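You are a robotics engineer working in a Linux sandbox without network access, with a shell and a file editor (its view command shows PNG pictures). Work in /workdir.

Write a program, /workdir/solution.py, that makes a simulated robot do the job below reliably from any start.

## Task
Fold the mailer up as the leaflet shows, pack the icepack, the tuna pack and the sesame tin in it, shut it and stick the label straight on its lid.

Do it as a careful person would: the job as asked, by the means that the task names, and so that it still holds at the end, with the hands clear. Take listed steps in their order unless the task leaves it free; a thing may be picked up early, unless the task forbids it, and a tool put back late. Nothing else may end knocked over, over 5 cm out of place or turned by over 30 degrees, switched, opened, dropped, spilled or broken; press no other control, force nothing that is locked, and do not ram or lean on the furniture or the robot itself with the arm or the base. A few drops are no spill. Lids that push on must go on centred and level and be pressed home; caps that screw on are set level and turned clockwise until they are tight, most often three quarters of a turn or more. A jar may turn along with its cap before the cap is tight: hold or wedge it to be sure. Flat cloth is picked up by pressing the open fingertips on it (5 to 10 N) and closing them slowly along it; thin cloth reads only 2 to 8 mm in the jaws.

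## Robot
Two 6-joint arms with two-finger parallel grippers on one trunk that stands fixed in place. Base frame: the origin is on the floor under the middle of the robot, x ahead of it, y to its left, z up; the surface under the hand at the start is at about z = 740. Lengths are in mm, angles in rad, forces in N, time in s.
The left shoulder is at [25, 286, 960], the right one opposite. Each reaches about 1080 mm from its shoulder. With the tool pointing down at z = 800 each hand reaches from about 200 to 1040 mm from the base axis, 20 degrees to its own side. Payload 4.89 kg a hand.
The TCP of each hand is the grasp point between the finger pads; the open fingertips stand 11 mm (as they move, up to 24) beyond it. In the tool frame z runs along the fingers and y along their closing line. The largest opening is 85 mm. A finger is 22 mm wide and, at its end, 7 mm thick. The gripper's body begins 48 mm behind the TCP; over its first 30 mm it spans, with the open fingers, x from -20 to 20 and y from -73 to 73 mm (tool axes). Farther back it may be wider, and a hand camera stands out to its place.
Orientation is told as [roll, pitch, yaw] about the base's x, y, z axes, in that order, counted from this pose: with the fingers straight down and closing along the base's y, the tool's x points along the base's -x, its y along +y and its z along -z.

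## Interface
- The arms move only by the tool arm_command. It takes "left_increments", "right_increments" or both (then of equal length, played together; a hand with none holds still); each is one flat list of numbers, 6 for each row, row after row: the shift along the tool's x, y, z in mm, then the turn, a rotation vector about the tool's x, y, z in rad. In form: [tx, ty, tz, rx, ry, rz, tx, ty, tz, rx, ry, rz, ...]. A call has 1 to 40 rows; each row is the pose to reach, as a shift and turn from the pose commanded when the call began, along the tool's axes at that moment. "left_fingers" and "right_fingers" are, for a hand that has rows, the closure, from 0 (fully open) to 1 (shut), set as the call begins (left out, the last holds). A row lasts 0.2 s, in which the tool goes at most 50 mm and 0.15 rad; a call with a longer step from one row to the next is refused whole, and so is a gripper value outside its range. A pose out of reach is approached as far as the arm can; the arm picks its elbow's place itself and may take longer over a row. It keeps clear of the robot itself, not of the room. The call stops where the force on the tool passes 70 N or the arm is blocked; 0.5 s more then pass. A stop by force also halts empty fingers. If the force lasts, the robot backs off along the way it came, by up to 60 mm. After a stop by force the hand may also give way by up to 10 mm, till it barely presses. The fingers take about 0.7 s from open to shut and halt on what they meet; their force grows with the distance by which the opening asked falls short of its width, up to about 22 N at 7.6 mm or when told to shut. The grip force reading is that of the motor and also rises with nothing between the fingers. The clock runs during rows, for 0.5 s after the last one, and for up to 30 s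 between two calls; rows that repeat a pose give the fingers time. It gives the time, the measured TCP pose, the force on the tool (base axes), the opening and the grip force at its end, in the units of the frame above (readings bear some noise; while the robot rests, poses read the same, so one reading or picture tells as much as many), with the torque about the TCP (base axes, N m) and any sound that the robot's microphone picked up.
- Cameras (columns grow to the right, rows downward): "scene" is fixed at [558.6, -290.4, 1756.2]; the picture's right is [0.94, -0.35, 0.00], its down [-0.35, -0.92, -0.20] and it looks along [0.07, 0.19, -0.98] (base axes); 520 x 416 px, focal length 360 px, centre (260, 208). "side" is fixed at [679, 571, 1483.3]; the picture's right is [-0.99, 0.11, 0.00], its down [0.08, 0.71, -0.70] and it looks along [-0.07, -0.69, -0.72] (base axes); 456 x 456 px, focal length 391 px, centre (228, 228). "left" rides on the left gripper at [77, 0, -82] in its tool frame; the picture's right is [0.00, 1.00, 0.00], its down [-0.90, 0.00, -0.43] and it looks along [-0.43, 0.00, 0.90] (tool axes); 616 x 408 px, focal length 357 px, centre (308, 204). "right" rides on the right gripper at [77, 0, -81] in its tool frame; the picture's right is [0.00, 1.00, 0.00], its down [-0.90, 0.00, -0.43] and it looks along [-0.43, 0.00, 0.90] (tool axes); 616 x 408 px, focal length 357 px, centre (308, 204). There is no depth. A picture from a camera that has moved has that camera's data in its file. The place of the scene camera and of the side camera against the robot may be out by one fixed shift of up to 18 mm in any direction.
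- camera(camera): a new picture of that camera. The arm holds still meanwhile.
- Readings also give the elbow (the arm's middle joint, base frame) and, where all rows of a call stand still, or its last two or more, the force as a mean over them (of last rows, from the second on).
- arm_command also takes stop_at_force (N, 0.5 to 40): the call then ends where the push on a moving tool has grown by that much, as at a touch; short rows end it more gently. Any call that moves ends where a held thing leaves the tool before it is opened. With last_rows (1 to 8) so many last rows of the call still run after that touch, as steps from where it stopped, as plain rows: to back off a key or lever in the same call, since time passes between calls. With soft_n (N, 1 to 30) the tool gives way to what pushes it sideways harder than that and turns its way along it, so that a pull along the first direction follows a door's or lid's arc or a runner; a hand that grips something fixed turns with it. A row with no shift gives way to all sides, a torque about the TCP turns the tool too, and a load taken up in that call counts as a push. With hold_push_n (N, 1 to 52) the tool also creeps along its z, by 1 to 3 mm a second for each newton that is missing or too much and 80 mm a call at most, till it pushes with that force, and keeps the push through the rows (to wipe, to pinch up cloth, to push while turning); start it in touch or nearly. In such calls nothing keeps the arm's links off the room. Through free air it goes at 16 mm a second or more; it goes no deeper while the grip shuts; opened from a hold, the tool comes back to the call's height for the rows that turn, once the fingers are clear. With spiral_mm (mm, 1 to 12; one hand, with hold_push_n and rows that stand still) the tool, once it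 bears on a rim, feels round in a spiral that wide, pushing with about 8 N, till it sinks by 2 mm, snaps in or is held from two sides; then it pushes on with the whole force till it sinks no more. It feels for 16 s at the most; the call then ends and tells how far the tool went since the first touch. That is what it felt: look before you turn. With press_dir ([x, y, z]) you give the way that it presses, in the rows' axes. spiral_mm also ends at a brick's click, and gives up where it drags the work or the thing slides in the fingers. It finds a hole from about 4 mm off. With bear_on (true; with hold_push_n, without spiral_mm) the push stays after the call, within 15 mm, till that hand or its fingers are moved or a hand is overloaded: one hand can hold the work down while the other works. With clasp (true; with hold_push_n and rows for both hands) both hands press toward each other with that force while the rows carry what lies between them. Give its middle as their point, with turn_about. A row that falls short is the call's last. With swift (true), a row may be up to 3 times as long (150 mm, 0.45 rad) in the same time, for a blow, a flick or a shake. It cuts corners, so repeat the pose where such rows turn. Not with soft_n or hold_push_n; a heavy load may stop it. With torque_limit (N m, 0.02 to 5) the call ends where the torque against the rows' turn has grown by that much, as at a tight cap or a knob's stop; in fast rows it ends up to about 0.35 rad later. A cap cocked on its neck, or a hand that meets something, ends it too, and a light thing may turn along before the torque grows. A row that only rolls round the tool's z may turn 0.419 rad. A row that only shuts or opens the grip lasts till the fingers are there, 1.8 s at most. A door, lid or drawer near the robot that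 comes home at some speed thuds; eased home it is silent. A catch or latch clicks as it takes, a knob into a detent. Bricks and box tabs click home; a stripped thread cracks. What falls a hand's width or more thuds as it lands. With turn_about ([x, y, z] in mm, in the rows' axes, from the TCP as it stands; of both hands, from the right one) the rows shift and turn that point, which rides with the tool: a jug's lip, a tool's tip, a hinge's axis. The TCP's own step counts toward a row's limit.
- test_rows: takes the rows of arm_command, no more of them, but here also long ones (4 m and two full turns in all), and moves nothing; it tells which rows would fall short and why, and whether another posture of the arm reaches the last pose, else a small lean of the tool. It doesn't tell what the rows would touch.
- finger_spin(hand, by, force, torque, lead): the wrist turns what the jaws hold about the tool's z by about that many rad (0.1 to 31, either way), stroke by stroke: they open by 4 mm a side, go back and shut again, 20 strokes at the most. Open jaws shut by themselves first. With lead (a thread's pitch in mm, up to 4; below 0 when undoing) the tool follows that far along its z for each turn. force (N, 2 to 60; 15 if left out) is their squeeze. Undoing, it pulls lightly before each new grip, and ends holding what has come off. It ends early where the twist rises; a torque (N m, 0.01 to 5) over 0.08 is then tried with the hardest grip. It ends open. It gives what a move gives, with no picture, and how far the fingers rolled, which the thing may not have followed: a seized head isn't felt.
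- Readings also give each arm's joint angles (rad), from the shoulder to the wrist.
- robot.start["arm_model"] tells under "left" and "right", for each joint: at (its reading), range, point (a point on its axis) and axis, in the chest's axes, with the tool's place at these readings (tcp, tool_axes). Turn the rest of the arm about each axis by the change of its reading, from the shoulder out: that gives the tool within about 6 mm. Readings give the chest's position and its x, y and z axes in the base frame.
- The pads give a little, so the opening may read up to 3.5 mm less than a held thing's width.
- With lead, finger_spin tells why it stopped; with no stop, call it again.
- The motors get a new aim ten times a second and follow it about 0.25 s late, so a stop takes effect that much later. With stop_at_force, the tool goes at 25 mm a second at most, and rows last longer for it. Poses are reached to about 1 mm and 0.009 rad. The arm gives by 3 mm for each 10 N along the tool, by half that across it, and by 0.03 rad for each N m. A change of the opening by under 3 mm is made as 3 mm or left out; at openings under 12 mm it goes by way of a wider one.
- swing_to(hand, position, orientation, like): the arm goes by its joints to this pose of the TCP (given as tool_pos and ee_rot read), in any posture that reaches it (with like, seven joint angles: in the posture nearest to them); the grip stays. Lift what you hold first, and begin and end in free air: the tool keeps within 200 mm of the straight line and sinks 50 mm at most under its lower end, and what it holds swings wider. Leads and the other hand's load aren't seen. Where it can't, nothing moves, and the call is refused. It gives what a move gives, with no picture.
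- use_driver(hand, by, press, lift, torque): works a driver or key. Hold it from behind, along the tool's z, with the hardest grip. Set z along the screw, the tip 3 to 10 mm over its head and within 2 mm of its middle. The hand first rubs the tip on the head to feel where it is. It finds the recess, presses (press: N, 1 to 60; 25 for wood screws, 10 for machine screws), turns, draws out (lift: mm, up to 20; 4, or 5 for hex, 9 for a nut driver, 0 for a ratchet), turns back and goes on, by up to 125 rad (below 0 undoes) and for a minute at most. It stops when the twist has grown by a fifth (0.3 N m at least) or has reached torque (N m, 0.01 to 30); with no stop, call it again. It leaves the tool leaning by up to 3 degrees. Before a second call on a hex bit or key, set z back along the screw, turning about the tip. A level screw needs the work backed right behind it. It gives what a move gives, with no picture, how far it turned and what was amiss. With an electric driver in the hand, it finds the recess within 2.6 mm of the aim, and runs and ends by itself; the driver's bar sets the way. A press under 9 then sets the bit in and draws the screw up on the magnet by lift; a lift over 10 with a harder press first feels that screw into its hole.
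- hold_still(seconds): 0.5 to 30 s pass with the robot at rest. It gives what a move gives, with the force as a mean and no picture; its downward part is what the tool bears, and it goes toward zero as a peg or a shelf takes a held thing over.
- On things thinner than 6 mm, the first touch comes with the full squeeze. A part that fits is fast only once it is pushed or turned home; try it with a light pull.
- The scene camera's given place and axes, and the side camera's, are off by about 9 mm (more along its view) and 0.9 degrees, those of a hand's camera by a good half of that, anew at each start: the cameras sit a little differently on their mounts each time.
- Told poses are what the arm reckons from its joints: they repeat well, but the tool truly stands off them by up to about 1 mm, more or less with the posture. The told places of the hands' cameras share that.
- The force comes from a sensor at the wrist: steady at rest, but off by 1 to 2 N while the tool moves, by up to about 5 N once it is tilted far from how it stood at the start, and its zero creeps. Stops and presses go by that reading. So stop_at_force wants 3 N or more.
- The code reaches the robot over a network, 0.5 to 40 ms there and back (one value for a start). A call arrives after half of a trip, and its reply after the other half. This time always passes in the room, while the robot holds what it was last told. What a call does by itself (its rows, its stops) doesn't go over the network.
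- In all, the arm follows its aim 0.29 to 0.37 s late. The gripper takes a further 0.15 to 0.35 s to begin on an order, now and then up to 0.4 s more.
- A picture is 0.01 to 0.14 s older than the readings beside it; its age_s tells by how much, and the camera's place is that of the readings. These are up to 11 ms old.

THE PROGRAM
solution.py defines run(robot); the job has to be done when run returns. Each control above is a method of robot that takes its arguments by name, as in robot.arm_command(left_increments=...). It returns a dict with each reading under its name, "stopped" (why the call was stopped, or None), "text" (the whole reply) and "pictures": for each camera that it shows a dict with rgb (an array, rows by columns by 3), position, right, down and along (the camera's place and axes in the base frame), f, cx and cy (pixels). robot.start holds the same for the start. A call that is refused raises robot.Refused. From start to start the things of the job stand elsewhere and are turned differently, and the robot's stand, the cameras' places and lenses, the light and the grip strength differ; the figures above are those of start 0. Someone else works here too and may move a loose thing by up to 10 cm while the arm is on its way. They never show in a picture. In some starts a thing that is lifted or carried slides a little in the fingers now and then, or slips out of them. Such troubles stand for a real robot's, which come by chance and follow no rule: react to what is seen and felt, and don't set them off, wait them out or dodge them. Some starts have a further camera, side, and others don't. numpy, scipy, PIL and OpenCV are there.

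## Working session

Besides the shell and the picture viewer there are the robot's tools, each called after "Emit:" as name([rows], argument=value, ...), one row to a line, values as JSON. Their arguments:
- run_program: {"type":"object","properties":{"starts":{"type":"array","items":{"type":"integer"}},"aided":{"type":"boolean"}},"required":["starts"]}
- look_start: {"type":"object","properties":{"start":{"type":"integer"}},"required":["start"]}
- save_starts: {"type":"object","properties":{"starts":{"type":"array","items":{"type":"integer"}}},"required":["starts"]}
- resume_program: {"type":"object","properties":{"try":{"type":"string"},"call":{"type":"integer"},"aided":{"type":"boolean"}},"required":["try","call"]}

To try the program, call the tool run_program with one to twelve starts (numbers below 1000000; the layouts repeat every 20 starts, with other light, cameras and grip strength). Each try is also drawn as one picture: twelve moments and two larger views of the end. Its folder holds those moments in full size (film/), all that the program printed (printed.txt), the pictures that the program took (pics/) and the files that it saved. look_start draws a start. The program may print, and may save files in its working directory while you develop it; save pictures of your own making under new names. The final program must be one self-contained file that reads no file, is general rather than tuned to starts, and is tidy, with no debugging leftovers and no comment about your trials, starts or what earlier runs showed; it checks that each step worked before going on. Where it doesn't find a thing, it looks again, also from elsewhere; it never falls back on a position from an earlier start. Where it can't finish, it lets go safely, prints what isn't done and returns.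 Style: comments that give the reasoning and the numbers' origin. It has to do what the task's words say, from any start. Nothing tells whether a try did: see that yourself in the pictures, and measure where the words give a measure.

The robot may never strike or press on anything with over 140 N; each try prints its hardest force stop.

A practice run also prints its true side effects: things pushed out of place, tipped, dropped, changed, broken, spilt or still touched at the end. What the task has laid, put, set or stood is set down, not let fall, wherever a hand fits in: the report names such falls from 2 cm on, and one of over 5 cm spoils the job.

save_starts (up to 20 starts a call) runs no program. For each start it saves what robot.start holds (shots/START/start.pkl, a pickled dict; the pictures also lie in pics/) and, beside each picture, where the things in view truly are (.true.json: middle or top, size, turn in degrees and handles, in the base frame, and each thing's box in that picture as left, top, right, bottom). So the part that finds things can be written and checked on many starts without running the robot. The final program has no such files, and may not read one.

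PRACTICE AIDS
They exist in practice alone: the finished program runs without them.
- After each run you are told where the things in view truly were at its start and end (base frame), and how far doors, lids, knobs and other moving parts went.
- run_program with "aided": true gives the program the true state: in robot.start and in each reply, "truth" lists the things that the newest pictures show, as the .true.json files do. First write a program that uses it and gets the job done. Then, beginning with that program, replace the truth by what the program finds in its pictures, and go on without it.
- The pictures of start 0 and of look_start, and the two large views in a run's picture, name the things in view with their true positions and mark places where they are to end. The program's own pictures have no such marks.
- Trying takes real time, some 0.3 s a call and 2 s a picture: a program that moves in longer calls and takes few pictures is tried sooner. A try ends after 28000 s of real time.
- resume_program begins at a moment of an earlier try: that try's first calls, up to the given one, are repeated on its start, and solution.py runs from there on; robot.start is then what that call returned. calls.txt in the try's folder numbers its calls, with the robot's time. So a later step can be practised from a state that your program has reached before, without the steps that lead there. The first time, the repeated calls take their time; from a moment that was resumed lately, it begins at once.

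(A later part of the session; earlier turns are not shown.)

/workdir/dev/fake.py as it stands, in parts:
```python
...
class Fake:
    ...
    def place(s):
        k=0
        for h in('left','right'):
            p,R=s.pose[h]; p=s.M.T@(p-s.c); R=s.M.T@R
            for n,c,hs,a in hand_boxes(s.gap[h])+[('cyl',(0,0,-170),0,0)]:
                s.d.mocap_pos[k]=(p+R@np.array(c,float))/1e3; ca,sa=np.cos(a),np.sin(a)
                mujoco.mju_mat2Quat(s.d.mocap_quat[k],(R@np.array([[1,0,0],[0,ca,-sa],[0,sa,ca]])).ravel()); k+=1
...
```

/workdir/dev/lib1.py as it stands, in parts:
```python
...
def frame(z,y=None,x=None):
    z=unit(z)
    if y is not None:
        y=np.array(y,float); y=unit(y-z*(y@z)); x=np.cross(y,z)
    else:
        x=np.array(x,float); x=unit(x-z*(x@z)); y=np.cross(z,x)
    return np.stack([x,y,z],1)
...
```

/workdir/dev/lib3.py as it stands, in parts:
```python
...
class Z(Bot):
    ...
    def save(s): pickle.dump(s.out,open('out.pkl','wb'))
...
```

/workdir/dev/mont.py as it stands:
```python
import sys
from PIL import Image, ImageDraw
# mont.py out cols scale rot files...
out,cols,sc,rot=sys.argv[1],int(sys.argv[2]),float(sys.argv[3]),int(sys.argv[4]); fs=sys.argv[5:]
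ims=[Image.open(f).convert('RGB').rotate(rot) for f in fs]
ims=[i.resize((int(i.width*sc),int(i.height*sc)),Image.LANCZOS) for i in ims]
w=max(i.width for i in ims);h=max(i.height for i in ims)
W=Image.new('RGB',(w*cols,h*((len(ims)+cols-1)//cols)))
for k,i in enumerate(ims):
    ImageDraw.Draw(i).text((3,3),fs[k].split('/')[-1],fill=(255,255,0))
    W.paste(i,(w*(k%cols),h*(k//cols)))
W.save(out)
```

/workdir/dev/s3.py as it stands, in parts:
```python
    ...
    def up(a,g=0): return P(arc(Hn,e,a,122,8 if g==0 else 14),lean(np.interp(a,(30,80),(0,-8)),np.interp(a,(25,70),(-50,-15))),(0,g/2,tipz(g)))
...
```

View /workdir/tmp/a.png

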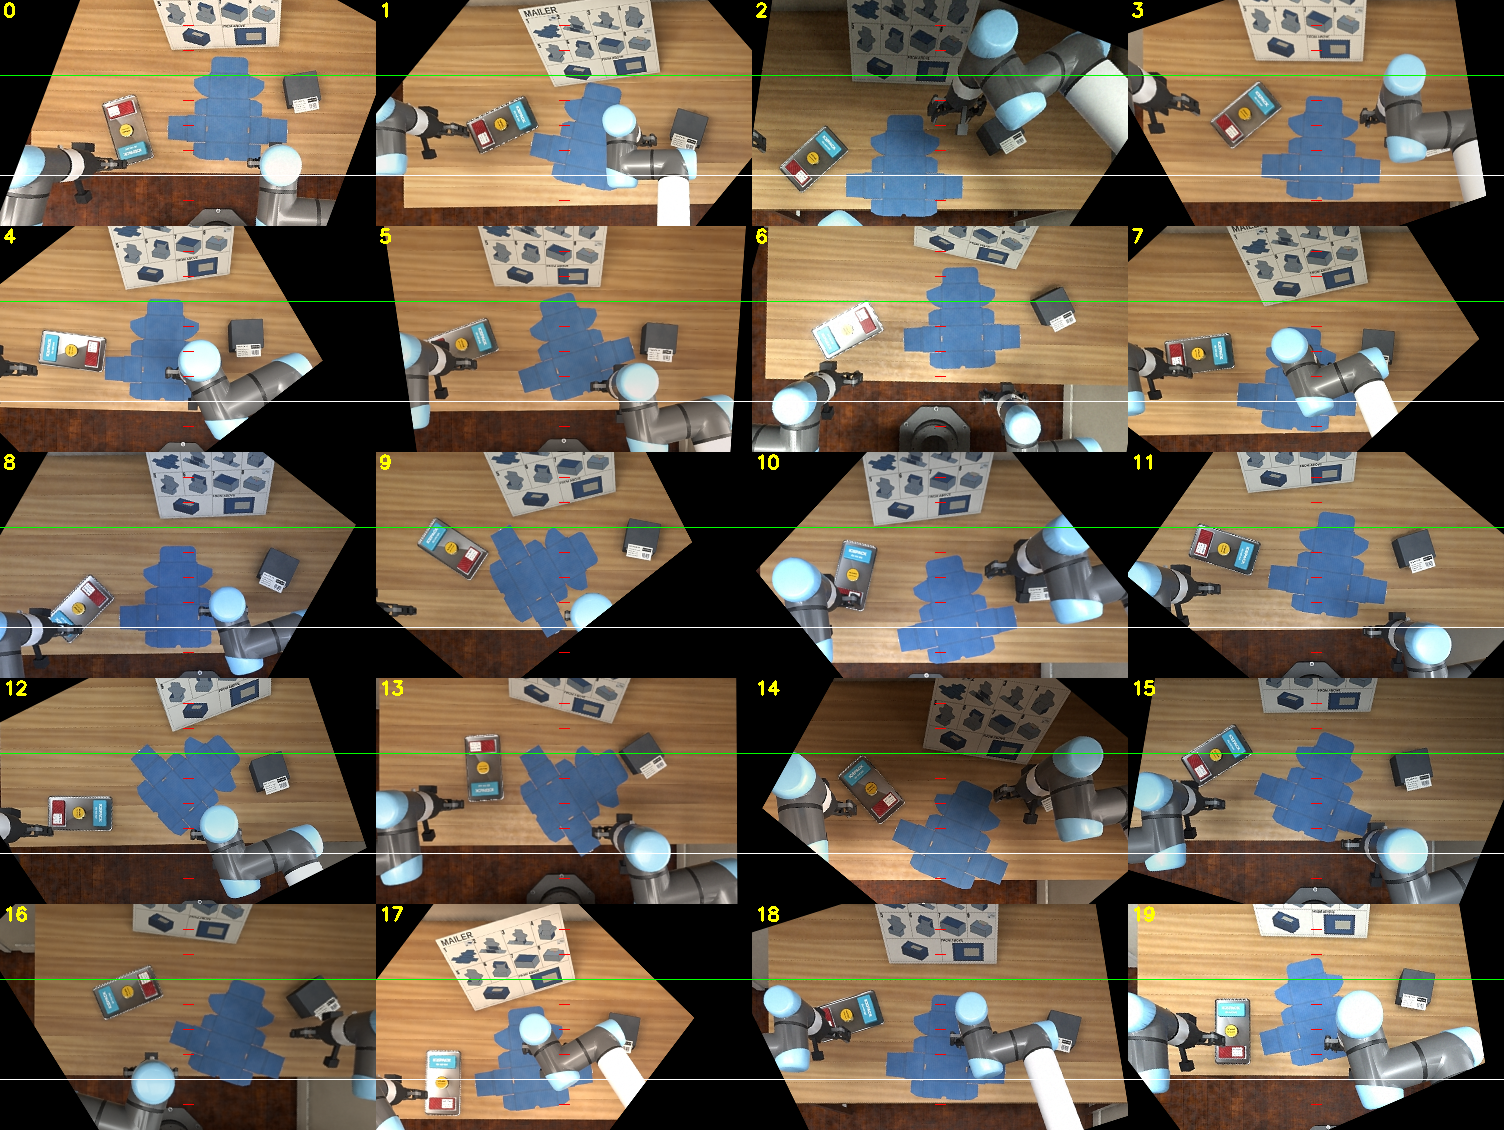

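View /workdir/tmp/b.png

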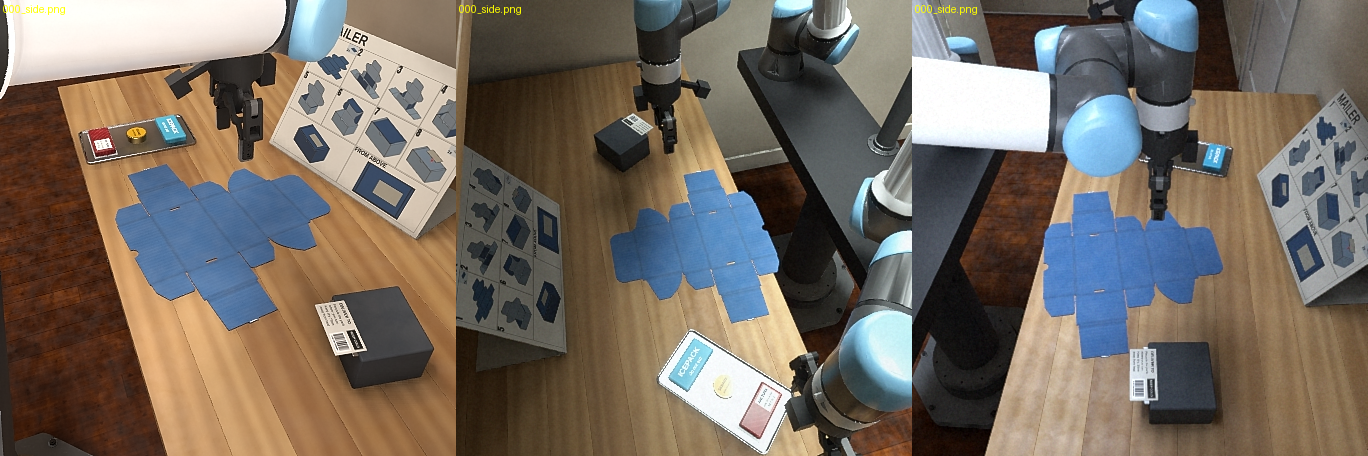

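```bash
cd /workdir && python3 dev/mont.py tmp/a.png 4 0.7 180 $(for k in 0 2 6 8 14 17; do echo shots/$k/pics/000_left.png shots/$k/pics/000_right.png; done)
```

```text
(no output)
```

View /workdir/tmp/a.png

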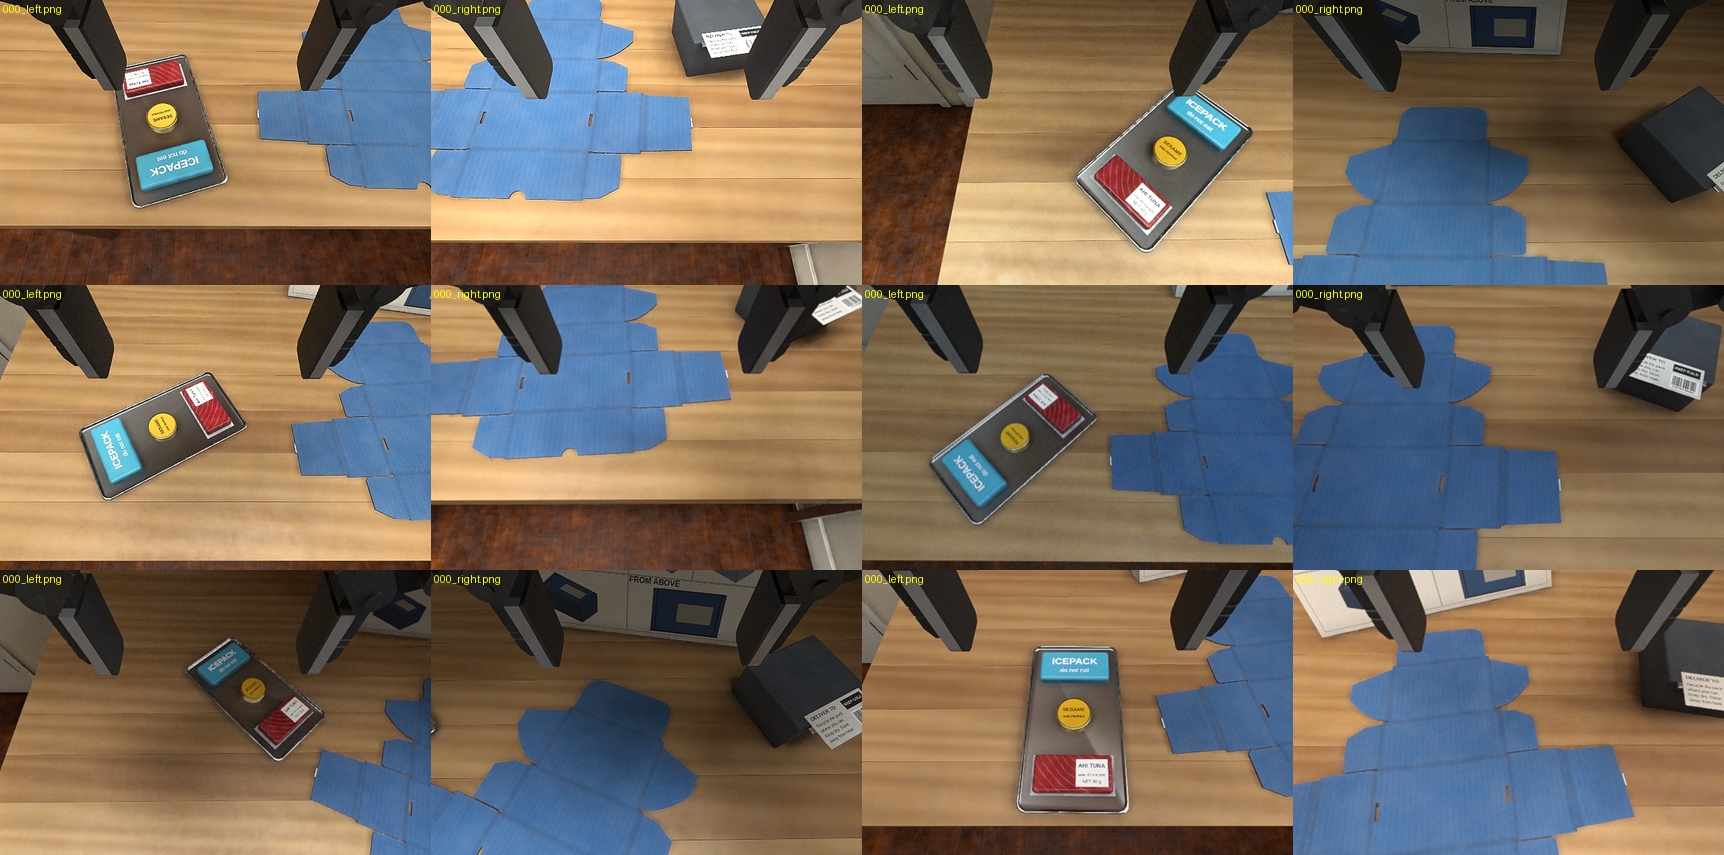

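```bash
mkdir -p /workdir/src && cd /workdir && cat > src/10_base.py <<'E'
"""Fold a roll-end mailer from its flat blank, pack it, shut it and label it.

Lengths are in mm, angles in degrees and forces in N. Most poses are given in the mailer's
frame: the origin is on the table under the middle of its floor, x points toward the lid,
y to the left and z up. One hand works while the other holds the mailer. Every fold is
written for a worker on the -y side; the other side's fold is its mirror image.
"""
from collections import namedtuple

import cv2
import numpy as np
from scipy.spatial.transform import Rotation

TABLE = 740.0
EX, EY, UP = np.eye(3)


class Setback(Exception):
    """A step did not have its effect."""


# ---------------------------------------------------------------- geometry

def vec(*values):
    return np.array(values, float)


def unit(v):
    return np.asarray(v, float) / np.linalg.norm(v)


def sin(angle):
    return np.sin(np.radians(angle))


def cos(angle):
    return np.cos(np.radians(angle))


def turn(axis, angle):
    return Rotation.from_rotvec(np.radians(angle) * np.asarray(axis, float)).as_matrix()


def wrap(angle, period=360):
    return (angle + period / 2) % period - period / 2


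def steps(first, last, size):
    """Values from first to last, both included, at most size apart."""
    return np.linspace(first, last, max(int(np.ceil(abs(last - first) / size)), 1) + 1)


class Place(namedtuple("Place", "x y yaw")):
    """Where a thing stands on the table, in the base frame."""

    @property
    def origin(self):
        return vec(self.x, self.y, TABLE)

    @property
    def axes(self):
        return turn(UP, self.yaw)

    def to_base(self, points):
        return np.asarray(points, float) @ self.axes.T + self.origin

    def from_base(self, points):
        return (np.asarray(points, float) - self.origin) @ self.axes

    def distance(self, other, radius=100):
        """About how far a point at that radius lies from its counterpart at the other place."""
        swing = np.radians(abs(wrap(self.yaw - other.yaw))) * radius
        return np.hypot(self.x - other.x, self.y - other.y) + swing


E
cat > src/20_model.py <<'E'
# ---------------------------------------------------------------- the mailer

CARD = 3.0
Panel = namedtuple("Panel", "parent hinge axis outline")


def blank_panels():
    """The blank as measured from above: each panel's parent, crease and flat outline."""
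    def both_halves(half):
        return half + [(x, -y) for x, y in reversed(half)]

    panels = {
        "floor": Panel(None, (0, 0), EX, both_halves([(-51.5, 88.5), (51.5, 88.5)])),
        "front": Panel("floor", (-51.5, 0), EY, both_halves([
            (-111, 0), (-112.5, 5.5), (-116.5, 9.5), (-122, 11), (-122, 85), (-51.5, 85)])),
        "back": Panel("floor", (51.5, 0), -EY, both_halves([(51.5, 85), (121.5, 85)])),
        "lid": Panel("back", (121.5, 0), -EY, both_halves([(121.5, 79), (221.5, 79)])),
        "tuck": Panel("lid", (221.5, 0), -EY, both_halves([
            (221.5, 73), (265, 73), (272.7, 71.5), (279, 67), (283.5, 60.7), (285, 53)])),
    }
    ear = [(55, 85), (119.5, 85), (119.5, 110), (104.5, 134), (55, 134)]
    beside = {
        "front ear": ("front", 85, [(-x, y) for x, y in ear]),
        "back ear": ("back", 85, ear),
        "outer": ("floor", 88.5, [(-53, 88.5), (53, 88.5), (53, 158), (-53, 158)]),
        "top": ("{} outer", 158, [(-50, 158), (50, 158), (50, 165), (-50, 165)]),
        "inner": ("{} top", 165, [(-50, 165), (50, 165), (47, 233.5), (-47, 233.5)]),
        "wing": ("lid", 79, [(124, 79), (131, 97), (141, 116), (154, 131), (167, 139), (194, 139), (215, 79)]),
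    }
    for side, sign in (("left", 1), ("right", -1)):
        for name, (parent, y, outline) in beside.items():
            panels[f"{side} {name}"] = Panel(parent.format(side), (0, sign * y), sign * EX,
                                             [(x, sign * y) for x, y in outline])
    return panels


PANELS = blank_panels()
CREASES = [name for name, panel in PANELS.items() if panel.parent]


def panel_frames(folds):
    """For these crease angles, each panel's rotation and shift from its flat position."""
    frames = {"floor": (np.eye(3), np.zeros(3))}
    for name in CREASES:
        panel = PANELS[name]
        axes, shift = frames[panel.parent]
        hinge, fold = vec(*panel.hinge, CARD / 2), turn(panel.axis, folds.get(name, 0))
        frames[name] = axes @ fold, shift + axes @ (hinge - fold @ hinge)
    return frames


def rim_points(outline, spacing):
    """Points along an outline, clear of its corners, and the outward normal at each."""
    corners = np.array(outline, float)
    sense = np.sign(cv2.contourArea(corners.astype(np.float32), oriented=True))
    points, normals = [], []
    for a, b in zip(corners, np.roll(corners, -1, axis=0)):
        count = int(np.linalg.norm(b - a) / spacing)
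        for i in range(count):
            points.append((*(a + (b - a) * (i + 0.5) / count), 0))
            normals.append(sense * np.cross((*unit(b - a), 0), UP))
    return np.reshape(points, (-1, 3)), np.reshape(normals, (-1, 3))


def face_points(outline, spacing):
    """A grid of points inside an outline."""
    corners = np.array(outline, np.float32)
    (x0, y0), (x1, y1) = corners.min(0) + 3, corners.max(0) - 3
    return np.array([(x, y, CARD / 2) for x in steps(x0, x1, spacing) for y in steps(y0, y1, spacing)
                     if cv2.pointPolygonTest(corners, (float(x), float(y)), False) > 0])


RIMS = {name: rim_points(panel.outline, 7) for name, panel in PANELS.items()}
FACES = {name: face_points(panel.outline, 25) for name, panel in PANELS.items()}


class Mailer(namedtuple("Mailer", "place folds tilt", defaults=[(0, 0, 0)])):
    """The mailer's place, its crease angles, and the rise, roll and pitch of its floor."""

    def frames(self):
        """Each panel's rotation and shift from the flat blank's coordinates to the base frame."""
        rise, roll, pitch = self.tilt
        axes = self.place.axes @ turn(EX, roll) @ turn(EY, pitch)
        origin = self.place.origin + UP * rise
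        return {name: (axes @ a, origin + axes @ t) for name, (a, t) in panel_frames(self.folds).items()}

    def folded(self, folds):
        return self._replace(folds={**self.folds, **folds})


E
cat > src/30_vision.py <<'E'
# ---------------------------------------------------------------- pictures

def sample(image, pixels):
    """The image at these (column, row) positions, interpolated; 0 outside of it."""
    flat = np.reshape(pixels, (-1, pixels.shape[-2], 2)).astype(np.float32)
    values = cv2.remap(np.asarray(image, np.float32), flat, None, cv2.INTER_LINEAR)
    return values.reshape(pixels.shape[:-1] + image.shape[2:])


class View:
    """A hand camera's picture with its colour classes.

    The classes go by ratios between channels, since brightness and colour cast vary.
    mount is the camera's error on its mount: a shift (mm) and a turn (degrees) in its own axes.
    """

    def __init__(self, camera, picture, mount):
        self.camera, self.mount = camera, mount
        self.told_position = np.array(picture["position"], float)
        told = np.array([picture["right"], picture["down"], picture["along"]], float).T
        self.told_axes = Rotation.from_matrix(told).as_matrix()
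        self.focal, self.middle = picture["f"], vec(picture["cx"], picture["cy"]) - 0.5
        self.rgb = np.asarray(picture["rgb"], np.float32)
        r, g, b = cv2.split(cv2.GaussianBlur(self.rgb, (0, 0), 0.7))
        cool = (b - r) / (b + r + 20)
        # On the card green lies about midway between red and blue; on the icepack it is near blue.
        self.card = (cool > 0.18) & (g - r < 0.62 * (b - r))
        self.warm = cool < -0.1
        # Wood and the card's brown cut edges cancel out of this, so that it measures the blue cover.
        wood = np.median(b[self.warm] / r[self.warm]) if self.warm.any() else 0.5
        self.blue = self.rgb[..., 2] - wood * self.rgb[..., 0]

    def pose(self, mount=None):
        mount = self.mount if mount is None else mount
        return self.told_position + self.told_axes @ mount[:3], self.told_axes @ turn(mount[3:], 1)

    def project(self, points, mount=None):
        position, axes = self.pose(mount)
        ahead = (points - position) @ axes
        return self.focal * ahead[..., :2] / np.maximum(ahead[..., 2:], 10) + self.middle

    def from_above(self, image, xs, ys, height):
        """The image as a map of the level plane at that height, indexed by x, then y."""
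        grid = np.stack(np.meshgrid(xs, ys, [TABLE + height], indexing="ij"), -1)[:, :, 0]
        return sample(image, self.project(grid))

    def silhouette(self, frames):
        """The pixels that the mailer covers."""
        mask = np.zeros(self.card.shape, np.uint8)
        for name, (axes, shift) in frames.items():
            for z in (0, CARD):
                corners = np.array([(x, y, z) for x, y in PANELS[name].outline]) @ axes.T + shift
                cv2.fillPoly(mask, [np.round(self.project(corners) * 16).astype(np.int32)], 1, shift=4)
        return mask


def find_edges(inside, outside, cover, pixels, normals, reach):
    """Along each normal, the nearest step from an inside to an outside pixel (nan where none).

    The step is placed to a fraction of a pixel by summing the cover over its blur.
    """
    offsets = np.arange(-reach - 3, reach + 3.1, 0.5)
    lines = pixels[:, None] + offsets[:, None] * normals[:, None]
    is_step = (sample(inside, lines)[:, :-12] > 0.9) & (sample(outside, lines)[:, 12:] > 0.9)
    windows = np.lib.stride_tricks.sliding_window_view(sample(cover, lines), 13, axis=1)
    high, low = windows[..., :2].mean(-1), windows[..., -2:].mean(-1)
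    beyond = (windows.mean(-1) - (high + low) / 2) / np.maximum(high - low, 1) * 6.5
    found = np.where(is_step & (abs(beyond) < 0.6), offsets[6:-6] + beyond, np.inf)
    nearest = found[np.arange(len(found)), abs(found).argmin(1)]
    return np.where(np.isfinite(nearest), nearest, np.nan)


def solve_step(residuals, values, prior, spread, scale):
    """One Gauss-Newton step that discounts residuals well over scale, held to a prior."""
    errors = residuals(values)
    slopes = np.array([(residuals(values + d) - errors) / 0.01 for d in 0.01 * np.eye(len(values))]).T
    # Neighbouring points share their errors, so each counts as if it were good to 1.5 px.
    weighted = slopes.T / (1 + (errors / scale) ** 2) ** 2 / 1.5 ** 2
    normal = weighted @ slopes + np.diag(spread ** -2.0)
    return values - np.linalg.solve(normal, weighted @ errors + (values - prior) / spread ** 2)


# ---------------------------------------------------------------- finding the mailer

def outline_edges(view, frames, reach):
    """Pairs of points on the mailer's silhouette and the card-to-table edges seen near them."""
    names, points, pixels, normals = [], [], [], []
    for name, (axes, shift) in frames.items():
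        rim, outward = RIMS[name]
        rim = rim + UP * CARD * (axes[:, 2] @ (view.pose()[0] - shift) > 0)
        at, ahead, out = (view.project((rim + d) @ axes.T + shift) for d in (0, np.cross(UP, outward), outward))
        normal = (ahead - at)[:, ::-1] * (1, -1)
        normal *= np.sign(np.sum(normal * (out - at), axis=1, keepdims=True))
        names += [name] * len(rim)
        points.append(rim)
        pixels.append(at)
        normals.append(normal / (np.linalg.norm(normal, axis=1, keepdims=True) + 1e-9))
    names, points, pixels, normals = np.array(names), *map(np.vstack, (points, pixels, normals))
    offsets = find_edges(view.card, view.warm, view.blue, pixels, normals, reach)
    # The cut edge beside a face is at most the card's thickness wide.
    distance = np.linalg.norm(view.pose()[0] - frames["floor"][1])
    beyond = pixels + normals * (2 + CARD * view.focal / distance)
    keep = np.isfinite(offsets) & (sample(view.silhouette(frames), beyond) < 0.1)
    return names[keep], points[keep], (pixels + normals * offsets[:, None])[keep], normals[keep]


def fit_mailer(views, guess, loose=None, mounts=None):
    """Fit the mailer's outline to the pictures.

    loose maps the creases that may differ from the guess to their spread. With mounts, the
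    cameras' errors are fitted too, and updated in place. Returns the mailer and how many
    outline points bear it out.
    """
    loose, mounts = loose or {}, mounts or {}
    prior = np.r_[guess.place, 0, 0, 0, [guess.folds.get(name, 0) for name in loose], np.zeros(6 * len(mounts))]
    tilt = (1.0, 0.3, 0.7) if guess.folds else (0.01, 0.01, 0.01)
    spread = np.r_[20, 20, 8, tilt, list(loose.values()), [5, 5, 5, 0.6, 0.6, 0.6] * len(mounts)]
    values = np.r_[prior[:6 + len(loose)], *mounts.values()]

    def unpack(v):
        mailer = Mailer(Place(*v[:3]), guess.folds, tuple(v[3:6])).folded(dict(zip(loose, v[6:])))
        return mailer, dict(zip(mounts, v[6 + len(loose):].reshape(-1, 6)))

    def residuals(v):
        mailer, trial_mounts = unpack(v)
        frames, errors = mailer.frames(), []
        for view, (names, points, seen, normals) in zip(views, pairs):
            placed = points.copy()
            for name in set(names):
                placed[names == name] = points[names == name] @ frames[name][0].T + frames[name][1]
            errors.append(np.sum((view.project(placed, trial_mounts.get(view.camera)) - seen) * normals, axis=1))
        return np.concatenate(errors)

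    for reach in (24, 18, 12, 8, 5, 3, 3):
        frames = unpack(values)[0].frames()
        pairs = [outline_edges(view, frames, reach) for view in views]
        for _ in range(2):
            values = solve_step(residuals, values, prior, spread, reach / 2)
        for camera, mount in unpack(values)[1].items():
            mounts[camera][:] = mount
    return unpack(values)[0], int(np.sum(abs(residuals(values)) < 1.2))


def search_mailer(views, guess, reach, swing):
    """The place within that reach and swing of the guess where the mailer lies best on blue."""
    frames = panel_frames(guess.folds)
    points = np.vstack([FACES[name] @ axes.T + shift for name, (axes, shift) in frames.items()])
    shifts = np.array([(x, y, 0) for x in steps(-reach, reach, 12) for y in steps(-reach, reach, 12)])
    votes = [cv2.GaussianBlur(view.card - 2 * view.warm.astype(np.float32), (0, 0), 3) for view in views]
    best = -np.inf, guess.place
    for yaw in guess.place.yaw + steps(-swing, swing, 6):
        placed = guess.place._replace(yaw=yaw).to_base(points) + shifts[:, None]
        scores = sum(sample(vote, view.project(placed)).sum(1) for view, vote in zip(views, votes))
        dx, dy, _ = shifts[scores.argmax()]
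        best = max(best, (scores.max(), Place(guess.place.x + dx, guess.place.y + dy, wrap(yaw))))
    return guess._replace(place=best[1])


E
cat > dev/v1.py <<'E'
import pickle,json,glob,time,sys
for f in sorted(glob.glob('/workdir/src/[123]*.py')): exec(open(f).read())
np.set_printoptions(suppress=True,precision=2,linewidth=200)
def truth(k):
    T={}
    for f in glob.glob(f'/workdir/shots/{k}/pics/*.true.json'): T.update({t['name']:t for t in json.load(open(f))['things']})
    return T
acc=0;cnt=0
xs=np.arange(300,-140,-.5); ys=np.arange(250,-250,-.5)
for k in range(20):
    s=pickle.load(open(f'/workdir/shots/{k}/start.pkl','rb')); t=truth(k)['mailer']; tp=Place(*t['centre'][:2],t['yaw']+90)
    for c in('left','right'):
        m={c:np.zeros(6)}; v=View(c,s['pictures'][c],m[c])
        if v.card.sum()<15000: continue
        t0=time.time(); g,n=fit_mailer([v],Mailer(tp,{}),mounts=m)
        print(k,c,n,np.array(g.place)-tp,m[c],round(time.time()-t0,1))
        if n<60: continue
        G=g.place.to_base(np.stack(np.meshgrid(xs,ys,[3],indexing='ij'),-1)[:,:,0]); px=v.project(G)
        ok=cv2.erode((sample(cv2.morphologyEx((v.card|v.warm).astype('u1'),cv2.MORPH_CLOSE,np.ones((5,5))),px)>.9).astype('u1'),np.ones((15,15)))
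        acc=acc+sample(v.blue,px)/np.median(v.blue[v.card])*ok; cnt=cnt+ok.astype(float)
A=(acc+acc[:,::-1])/np.maximum(cnt+cnt[:,::-1],1); np.save('/workdir/tmp/A.npy',A)
im=cv2.resize(np.clip(A[:,:520]*200,0,255).astype('u1'),None,fx=2,fy=2); im=cv2.cvtColor(im,8)
for p in PANELS.values(): cv2.polylines(im,[np.round(np.array([((250-y)*4+.5,(300-x)*4+.5) for x,y in p.outline])*16).astype('i4')],True,(0,0,255),1,shift=4)
cv2.imwrite('/workdir/tmp/a.png',np.rot90(im,-1))
E
python3 dev/v1.py
```

```text
0 left 73 [ 7.83  2.12 -0.45] [-0.13  0.14 -1.43 -0.55  0.07  0.08] 0.2
0 right 124 [-4.98  0.65 -0.46] [-0.04 -1.63  4.14 -0.17  0.04  0.03] 0.2
1 left 83 [2.33 0.96 0.24] [-0.06  0.28 -0.93 -0.28  0.27  0.15] 0.1
1 right 114 [2.37 3.08 0.3 ] [-0.19  2.38 -5.34  0.4   0.74  0.35] 0.2
2 right 115 [-10.02   7.     0.43] [-0.45 -2.12  5.89  0.61  0.33  0.17] 0.2
3 right 80 [-7.21 -0.69 -0.25] [ 0.04 -1.94  5.09 -0.01  0.32  0.18] 0.2
4 left 90 [ 1.24 -5.85 -0.44] [ 0.36  1.3  -2.91 -0.2  -0.09 -0.05] 0.2
4 right 208 [4.44 0.53 0.14] [-0.03  2.61 -6.09 -0.4   0.16  0.07] 0.2
5 left 82 [ 3.54 -1.96  0.4 ] [ 0.13  0.94 -2.48  0.07  0.26  0.14] 0.2
5 right 186 [-8.3   4.75  0.17] [-0.3   0.79 -0.45  0.35 -0.04  0.01] 0.2
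6 left 95 [ 0.31  5.01 -0.04] [-0.31 -0.2   0.37 -0.22  0.01  0.02] 0.2
6 right 147 [ 4.26  0.98 -0.19] [-0.06  0.73 -2.15  0.12  0.28  0.13] 0.2
7 left 84 [ 7.12 -0.67  0.54] [ 0.04 -0.62  0.27  0.22  0.69  0.37] 0.1
7 right 163 [-3.48  6.08  0.46] [-0.37  3.44 -6.74  0.4   0.42  0.22] 0.2
8 left 118 [ 0.12  0.53 -0.67] [-0.03 -0.39  0.81 -0.25  0.11  0.05] 0.2
8 right 117 [ 0.11  2.97 -0.65] [-0.19  3.53 -7.42 -0.06  0.63  0.3 ] 0.2
9 left 106 [ 2.88 -0.89 -0.7 ] [ 0.05  1.97 -4.56  0.26  0.02  0.02] 0.2
9 right 180 [ 2.59 -1.94 -0.82] [ 0.12  3.2  -7.09 -0.04  0.29  0.11] 0.2
10 left 76 [ 5.6   4.94 -0.13] [-0.31 -1.66  2.67  0.01  0.13  0.1 ] 0.1
10 right 113 [-6.72  1.77 -0.53] [-0.11  0.85 -0.8   0.58  0.72  0.35] 0.2
11 left 109 [-2.84 -1.85 -0.48] [ 0.13 -1.94  4.48  0.45  1.    0.45] 0.2
11 right 195 [ 2.32  0.99 -0.5 ] [-0.06 -1.45  2.7   0.31  0.12  0.05] 0.2
12 left 63 [7.97 0.16 0.83] [-0.    0.93 -3.1  -0.35 -0.67 -0.26] 0.1
12 right 176 [-0.23 -1.77  0.31] [ 0.11 -0.88  1.87  0.18  0.32  0.15] 0.2
13 left 56 [-0.61 -5.28  0.57] [ 0.32 -1.72  3.69  0.5  -0.4  -0.2 ] 0.1
13 right 179 [ 2.79  3.01 -0.8 ] [-0.19 -0.9   1.49 -0.08  0.09  0.04] 0.2
14 left 80 [2.9  0.56 0.47] [-0.04  1.1  -2.73 -0.56 -0.12 -0.04] 0.1
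14 right 95 [-1.39  1.91  0.86] [-0.12  2.02 -4.05  0.49  0.61  0.3 ] 0.1
15 left 80 [-8.63  0.94  0.16] [-0.05 -3.29  8.14 -0.17  0.18  0.04] 0.1
15 right 211 [ 6.11  2.53 -0.42] [-0.16 -0.22 -0.42  0.27 -0.4  -0.2 ] 0.2
16 left 81 [-6.83 -0.97 -0.27] [ 0.08 -1.95  5.04  0.07  0.51  0.2 ] 0.2
16 right 109 [-6.42  7.73 -0.11] [-0.48 -0.3   1.55  0.05  0.7   0.36] 0.2
17 left 68 [ 0.47 -0.01  0.23] [-0.   -1.86  3.85 -0.21  0.54  0.26] 0.1
17 right 130 [-2.13 -4.31  0.4 ] [ 0.26 -1.76  3.99  0.79  0.19  0.1 ] 0.2
18 left 79 [ 4.37 -3.41 -0.15] [  0.23   5.19 -11.57  -0.57  -0.06  -0.01] 0.1
18 right 138 [-8.94  8.62 -0.11] [-0.54 -0.42  2.19  0.38  0.07  0.06] 0.2
19 left 63 [ 4.44  2.11 -0.  ] [-0.12  2.68 -6.28 -0.66  0.33  0.19] 0.1
19 right 194 [-0.81  4.96  0.25] [-0.32 -0.82  1.83  0.62 -0.04  0.  ] 0.2
```

View /workdir/tmp/a.png

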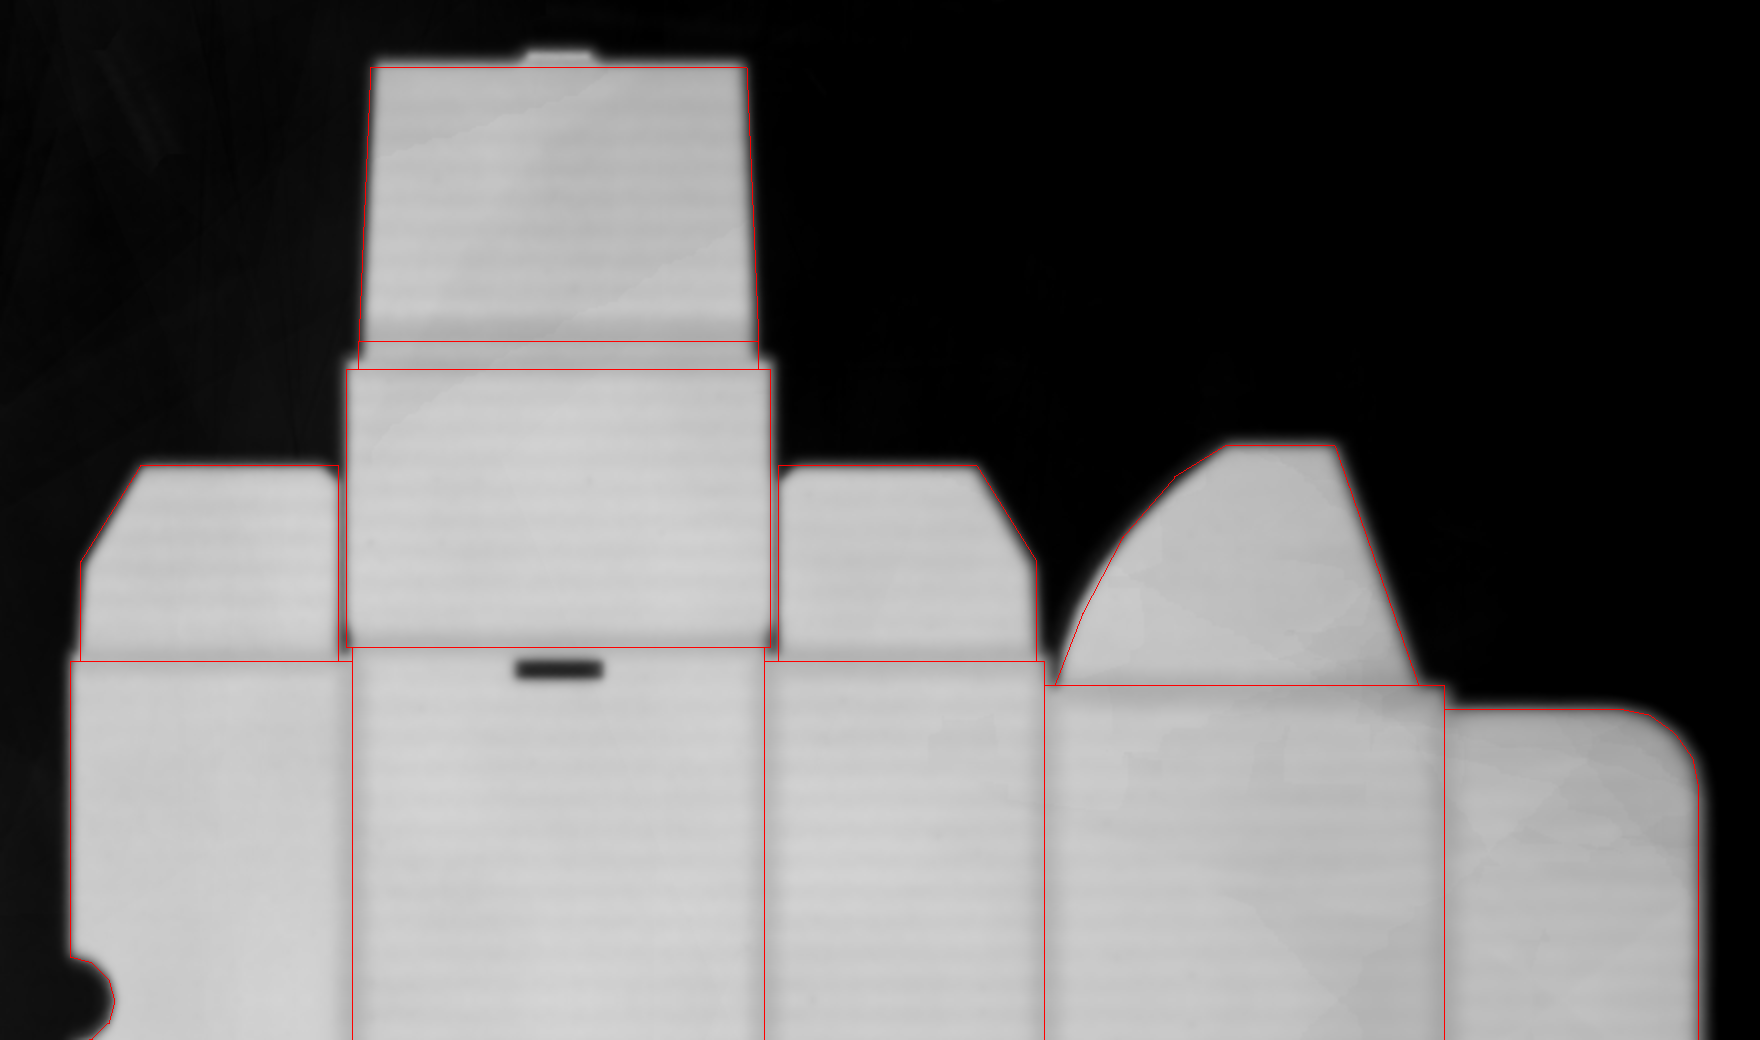

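```bash
cd /workdir && cat > dev/v2.py <<'E'
import glob
for f in sorted(glob.glob('/workdir/src/[123]*.py')): exec(open(f).read())
np.set_printoptions(suppress=True,precision=1,linewidth=200)
A=np.load('/workdir/tmp/A.npy')
def val(p): return sample(A,np.stack([(250-p[...,1])*2,(300-p[...,0])*2],-1))
for n,p in PANELS.items():
    if 'right' in n: continue
    c=np.array(p.outline,float); sense=np.sign(cv2.contourArea(c.astype('f4'),oriented=True))
    for a,b in zip(c,np.roll(c,-1,0)):
        if a[1]+b[1]<-1: continue
        nn=sense*np.cross((*unit(b-a),0),UP)[:2]; t=np.arange(-4,4.01,.1); o=[]
        for f in(.15,.5,.85):
            v=val((a+(b-a)*f+t[:,None]*nn)[None])[0]
            if v[0]>.6 and v[-1]<.25: o.append(t[np.argmin(abs(v-(v[0]+v[-1])/2))])
            else: o.append(np.nan)
        if np.isfinite(o).any(): print(n,a,b,np.array(o))
E
python3 dev/v2.py
```

```text
front [-111.    0.] [-112.5    5.5] [0.3 0.1 0.1]
front [-112.5    5.5] [-116.5    9.5] [ 0.  -0.1  0. ]
front [-116.5    9.5] [-122.   11.] [-0.1 -0.2 -0.4]
front [-122.   11.] [-122.   85.] [0.2 0.2 0.2]
tuck [221.5  73. ] [265.  73.] [0.3 0.3 0.3]
tuck [265.  73.] [272.7  71.5] [ 0.1  0.  -0.2]
tuck [272.7  71.5] [279.  67.] [-0.3 -0.1 -0.2]
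tuck [279.  67.] [283.5  60.7] [-0.1  0.1 -0.1]
tuck [283.5  60.7] [285.  53.] [0.  0.2 0.2]
tuck [285.  53.] [285. -53.] [0.6 0.6 0.6]
left front ear [-119.5   85. ] [-119.5  110. ] [ 0.8  0.  -0.7]
left front ear [-119.5  110. ] [-104.5  134. ] [-1.1 -0.8 -0.5]
left front ear [-104.5  134. ] [-55. 134.] [-0.1 -0.2 -0.2]
left back ear [119.5  85. ] [119.5 110. ] [ 0.3 -0.1 -0.6]
left back ear [119.5 110. ] [104.5 134. ] [-1.2 -0.8 -0.5]
left back ear [104.5 134. ] [ 55. 134.] [-0.4 -0.3 -0.3]
left outer [53.  88.5] [ 53. 158.] [nan nan 0.4]
left outer [-53. 158.] [-53.   88.5] [0.2 nan nan]
left top [ 50. 158.] [ 50. 165.] [ nan -0.4 -0.9]
left top [-50. 165.] [-50. 158.] [-1.  -0.6  nan]
left inner [ 50. 165.] [ 47.  233.5] [-0.7 -0.6 -0.6]
left inner [ 47.  233.5] [-47.  233.5] [1.1 nan 1.2]
left inner [-47.  233.5] [-50. 165.] [-0.9 -0.9 -0.9]
left wing [124.  79.] [131.  97.] [nan 1.2 1.5]
left wing [131.  97.] [141. 116.] [1.6 1.4 0.2]
left wing [141. 116.] [154. 131.] [-0.3 -0.7 -1.3]
left wing [154. 131.] [167. 139.] [-1.4 -0.8 -0.2]
left wing [167. 139.] [194. 139.] [0.1 0.1 0.1]
left wing [194. 139.] [215.  79.] [0.  0.2 0.2]<string>:29: RuntimeWarning: invalid value encountered in divide
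```

```bash
cd /workdir && python3 - <<'E'
import re
s=open('src/20_model.py').read()
s=s.replace("(221.5, 73), (265, 73), (272.7, 71.5), (279, 67), (283.5, 60.7), (285, 53)])","(221.5, 73.3), (265, 73.3), (272.7, 71.5), (279, 67), (283.5, 60.7), (285.5, 53)])")
s=s.replace("ear = [(55, 85), (119.5, 85), (119.5, 110), (104.5, 134), (55, 134)]","ear = [(55, 85), (120, 85), (118.6, 109.5), (104.2, 133.8), (58.5, 133.8), (55, 130)]")
s=s.replace("[(-53, 88.5), (53, 88.5), (53, 158), (-53, 158)]","[(-53.2, 88.5), (53.2, 88.5), (53.2, 159.5), (-53.2, 159.5)]")
s=s.replace("[(-50, 158), (50, 158), (50, 165), (-50, 165)]","[(-49.3, 158), (49.3, 158), (49.3, 165), (-49.3, 165)]")
s=s.replace("[(-50, 165), (50, 165), (47, 233.5), (-47, 233.5)]","[(-49.3, 165), (49.3, 165), (46.3, 234.5), (-46.3, 234.5)]")
s=s.replace("[(124, 79), (131, 97), (141, 116), (154, 131), (167, 139), (194, 139), (215, 79)]","[(123, 79), (129.5, 97.5), (135.3, 108), (141, 116), (155, 130), (167, 139),\n                             (194, 139), (215, 79)]")
open('src/20_model.py','w').write(s)
E
cat > dev/v3.py <<'E'
import pickle,json,glob,time,sys
for f in sorted(glob.glob('/workdir/src/[123]*.py')): exec(open(f).read())
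def truth(k):
    T={}
    for f in glob.glob(f'/workdir/shots/{k}/pics/*.true.json'): T.update({t['name']:t for t in json.load(open(f))['things']})
    return T
rows=[]
for name,c,z in(('icepack','left',20),('tuna pack','left',20),('sesame tin','left',20),('label','right',75)):
  ims=[]
  for k in range(20):
    s=pickle.load(open(f'/workdir/shots/{k}/start.pkl','rb')); t=truth(k)[name]; tp=Place(*t['centre'][:2],t['yaw']+90); v=View(c,s['pictures'][c],np.zeros(6))
    px=v.project(tp.to_base(np.stack(np.meshgrid(np.arange(55,-55,-.5),np.arange(70,-70,-.5),[z],indexing='ij'),-1)[:,:,0]))
    if px[...,0].min()<(0 if z<70 else -30) or px[...,0].max()>(616 if z<70 else 650) or px[...,1].max()>(270 if z<70 else 330) or px[...,1].min()<0: continue
    im=sample(v.rgb,px); ims.append(im[...,::-1]); 
    if len(ims)<=6: print(name,k,np.median(im[90:130,110:170].reshape(-1,3),0).round(),end='; ')
  print(); rows.append(np.hstack((ims+[0*ims[0]]*6)[:6]))
cv2.imwrite('/workdir/tmp/a.png',np.vstack(rows))
E
python3 dev/v3.py
```

```text
icepack 0 [ 92. 174. 195.]; icepack 4 [114. 202. 238.]; icepack 6 [107. 205. 228.]; icepack 8 [102. 152. 181.]; icepack 13 [ 70. 140. 163.]; 
tuna pack 1 [165.  66.  64.]; tuna pack 2 [156.  61.  61.]; tuna pack 3 [187. 182. 167.]; tuna pack 4 [155.  74.  78.]; tuna pack 10 [193. 196. 201.]; tuna pack 14 [141. 136. 129.]; 
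sesame tin 2 [226. 182.  38.]; sesame tin 4 [234. 206.  65.]; sesame tin 6 [254. 212.  65.]; sesame tin 8 [164. 137.  33.]; sesame tin 17 [205. 155.  32.]; 
label 1 [175. 166. 155.]; label 4 [230. 222. 210.]; label 5 [254. 250. 235.]; label 7 [170. 159. 143.]; [ WARN:0@1.644] global loadsave.cpp:1063 imwrite_ Unsupported depth image for selected encoder is fallbacked to CV_8U.
```

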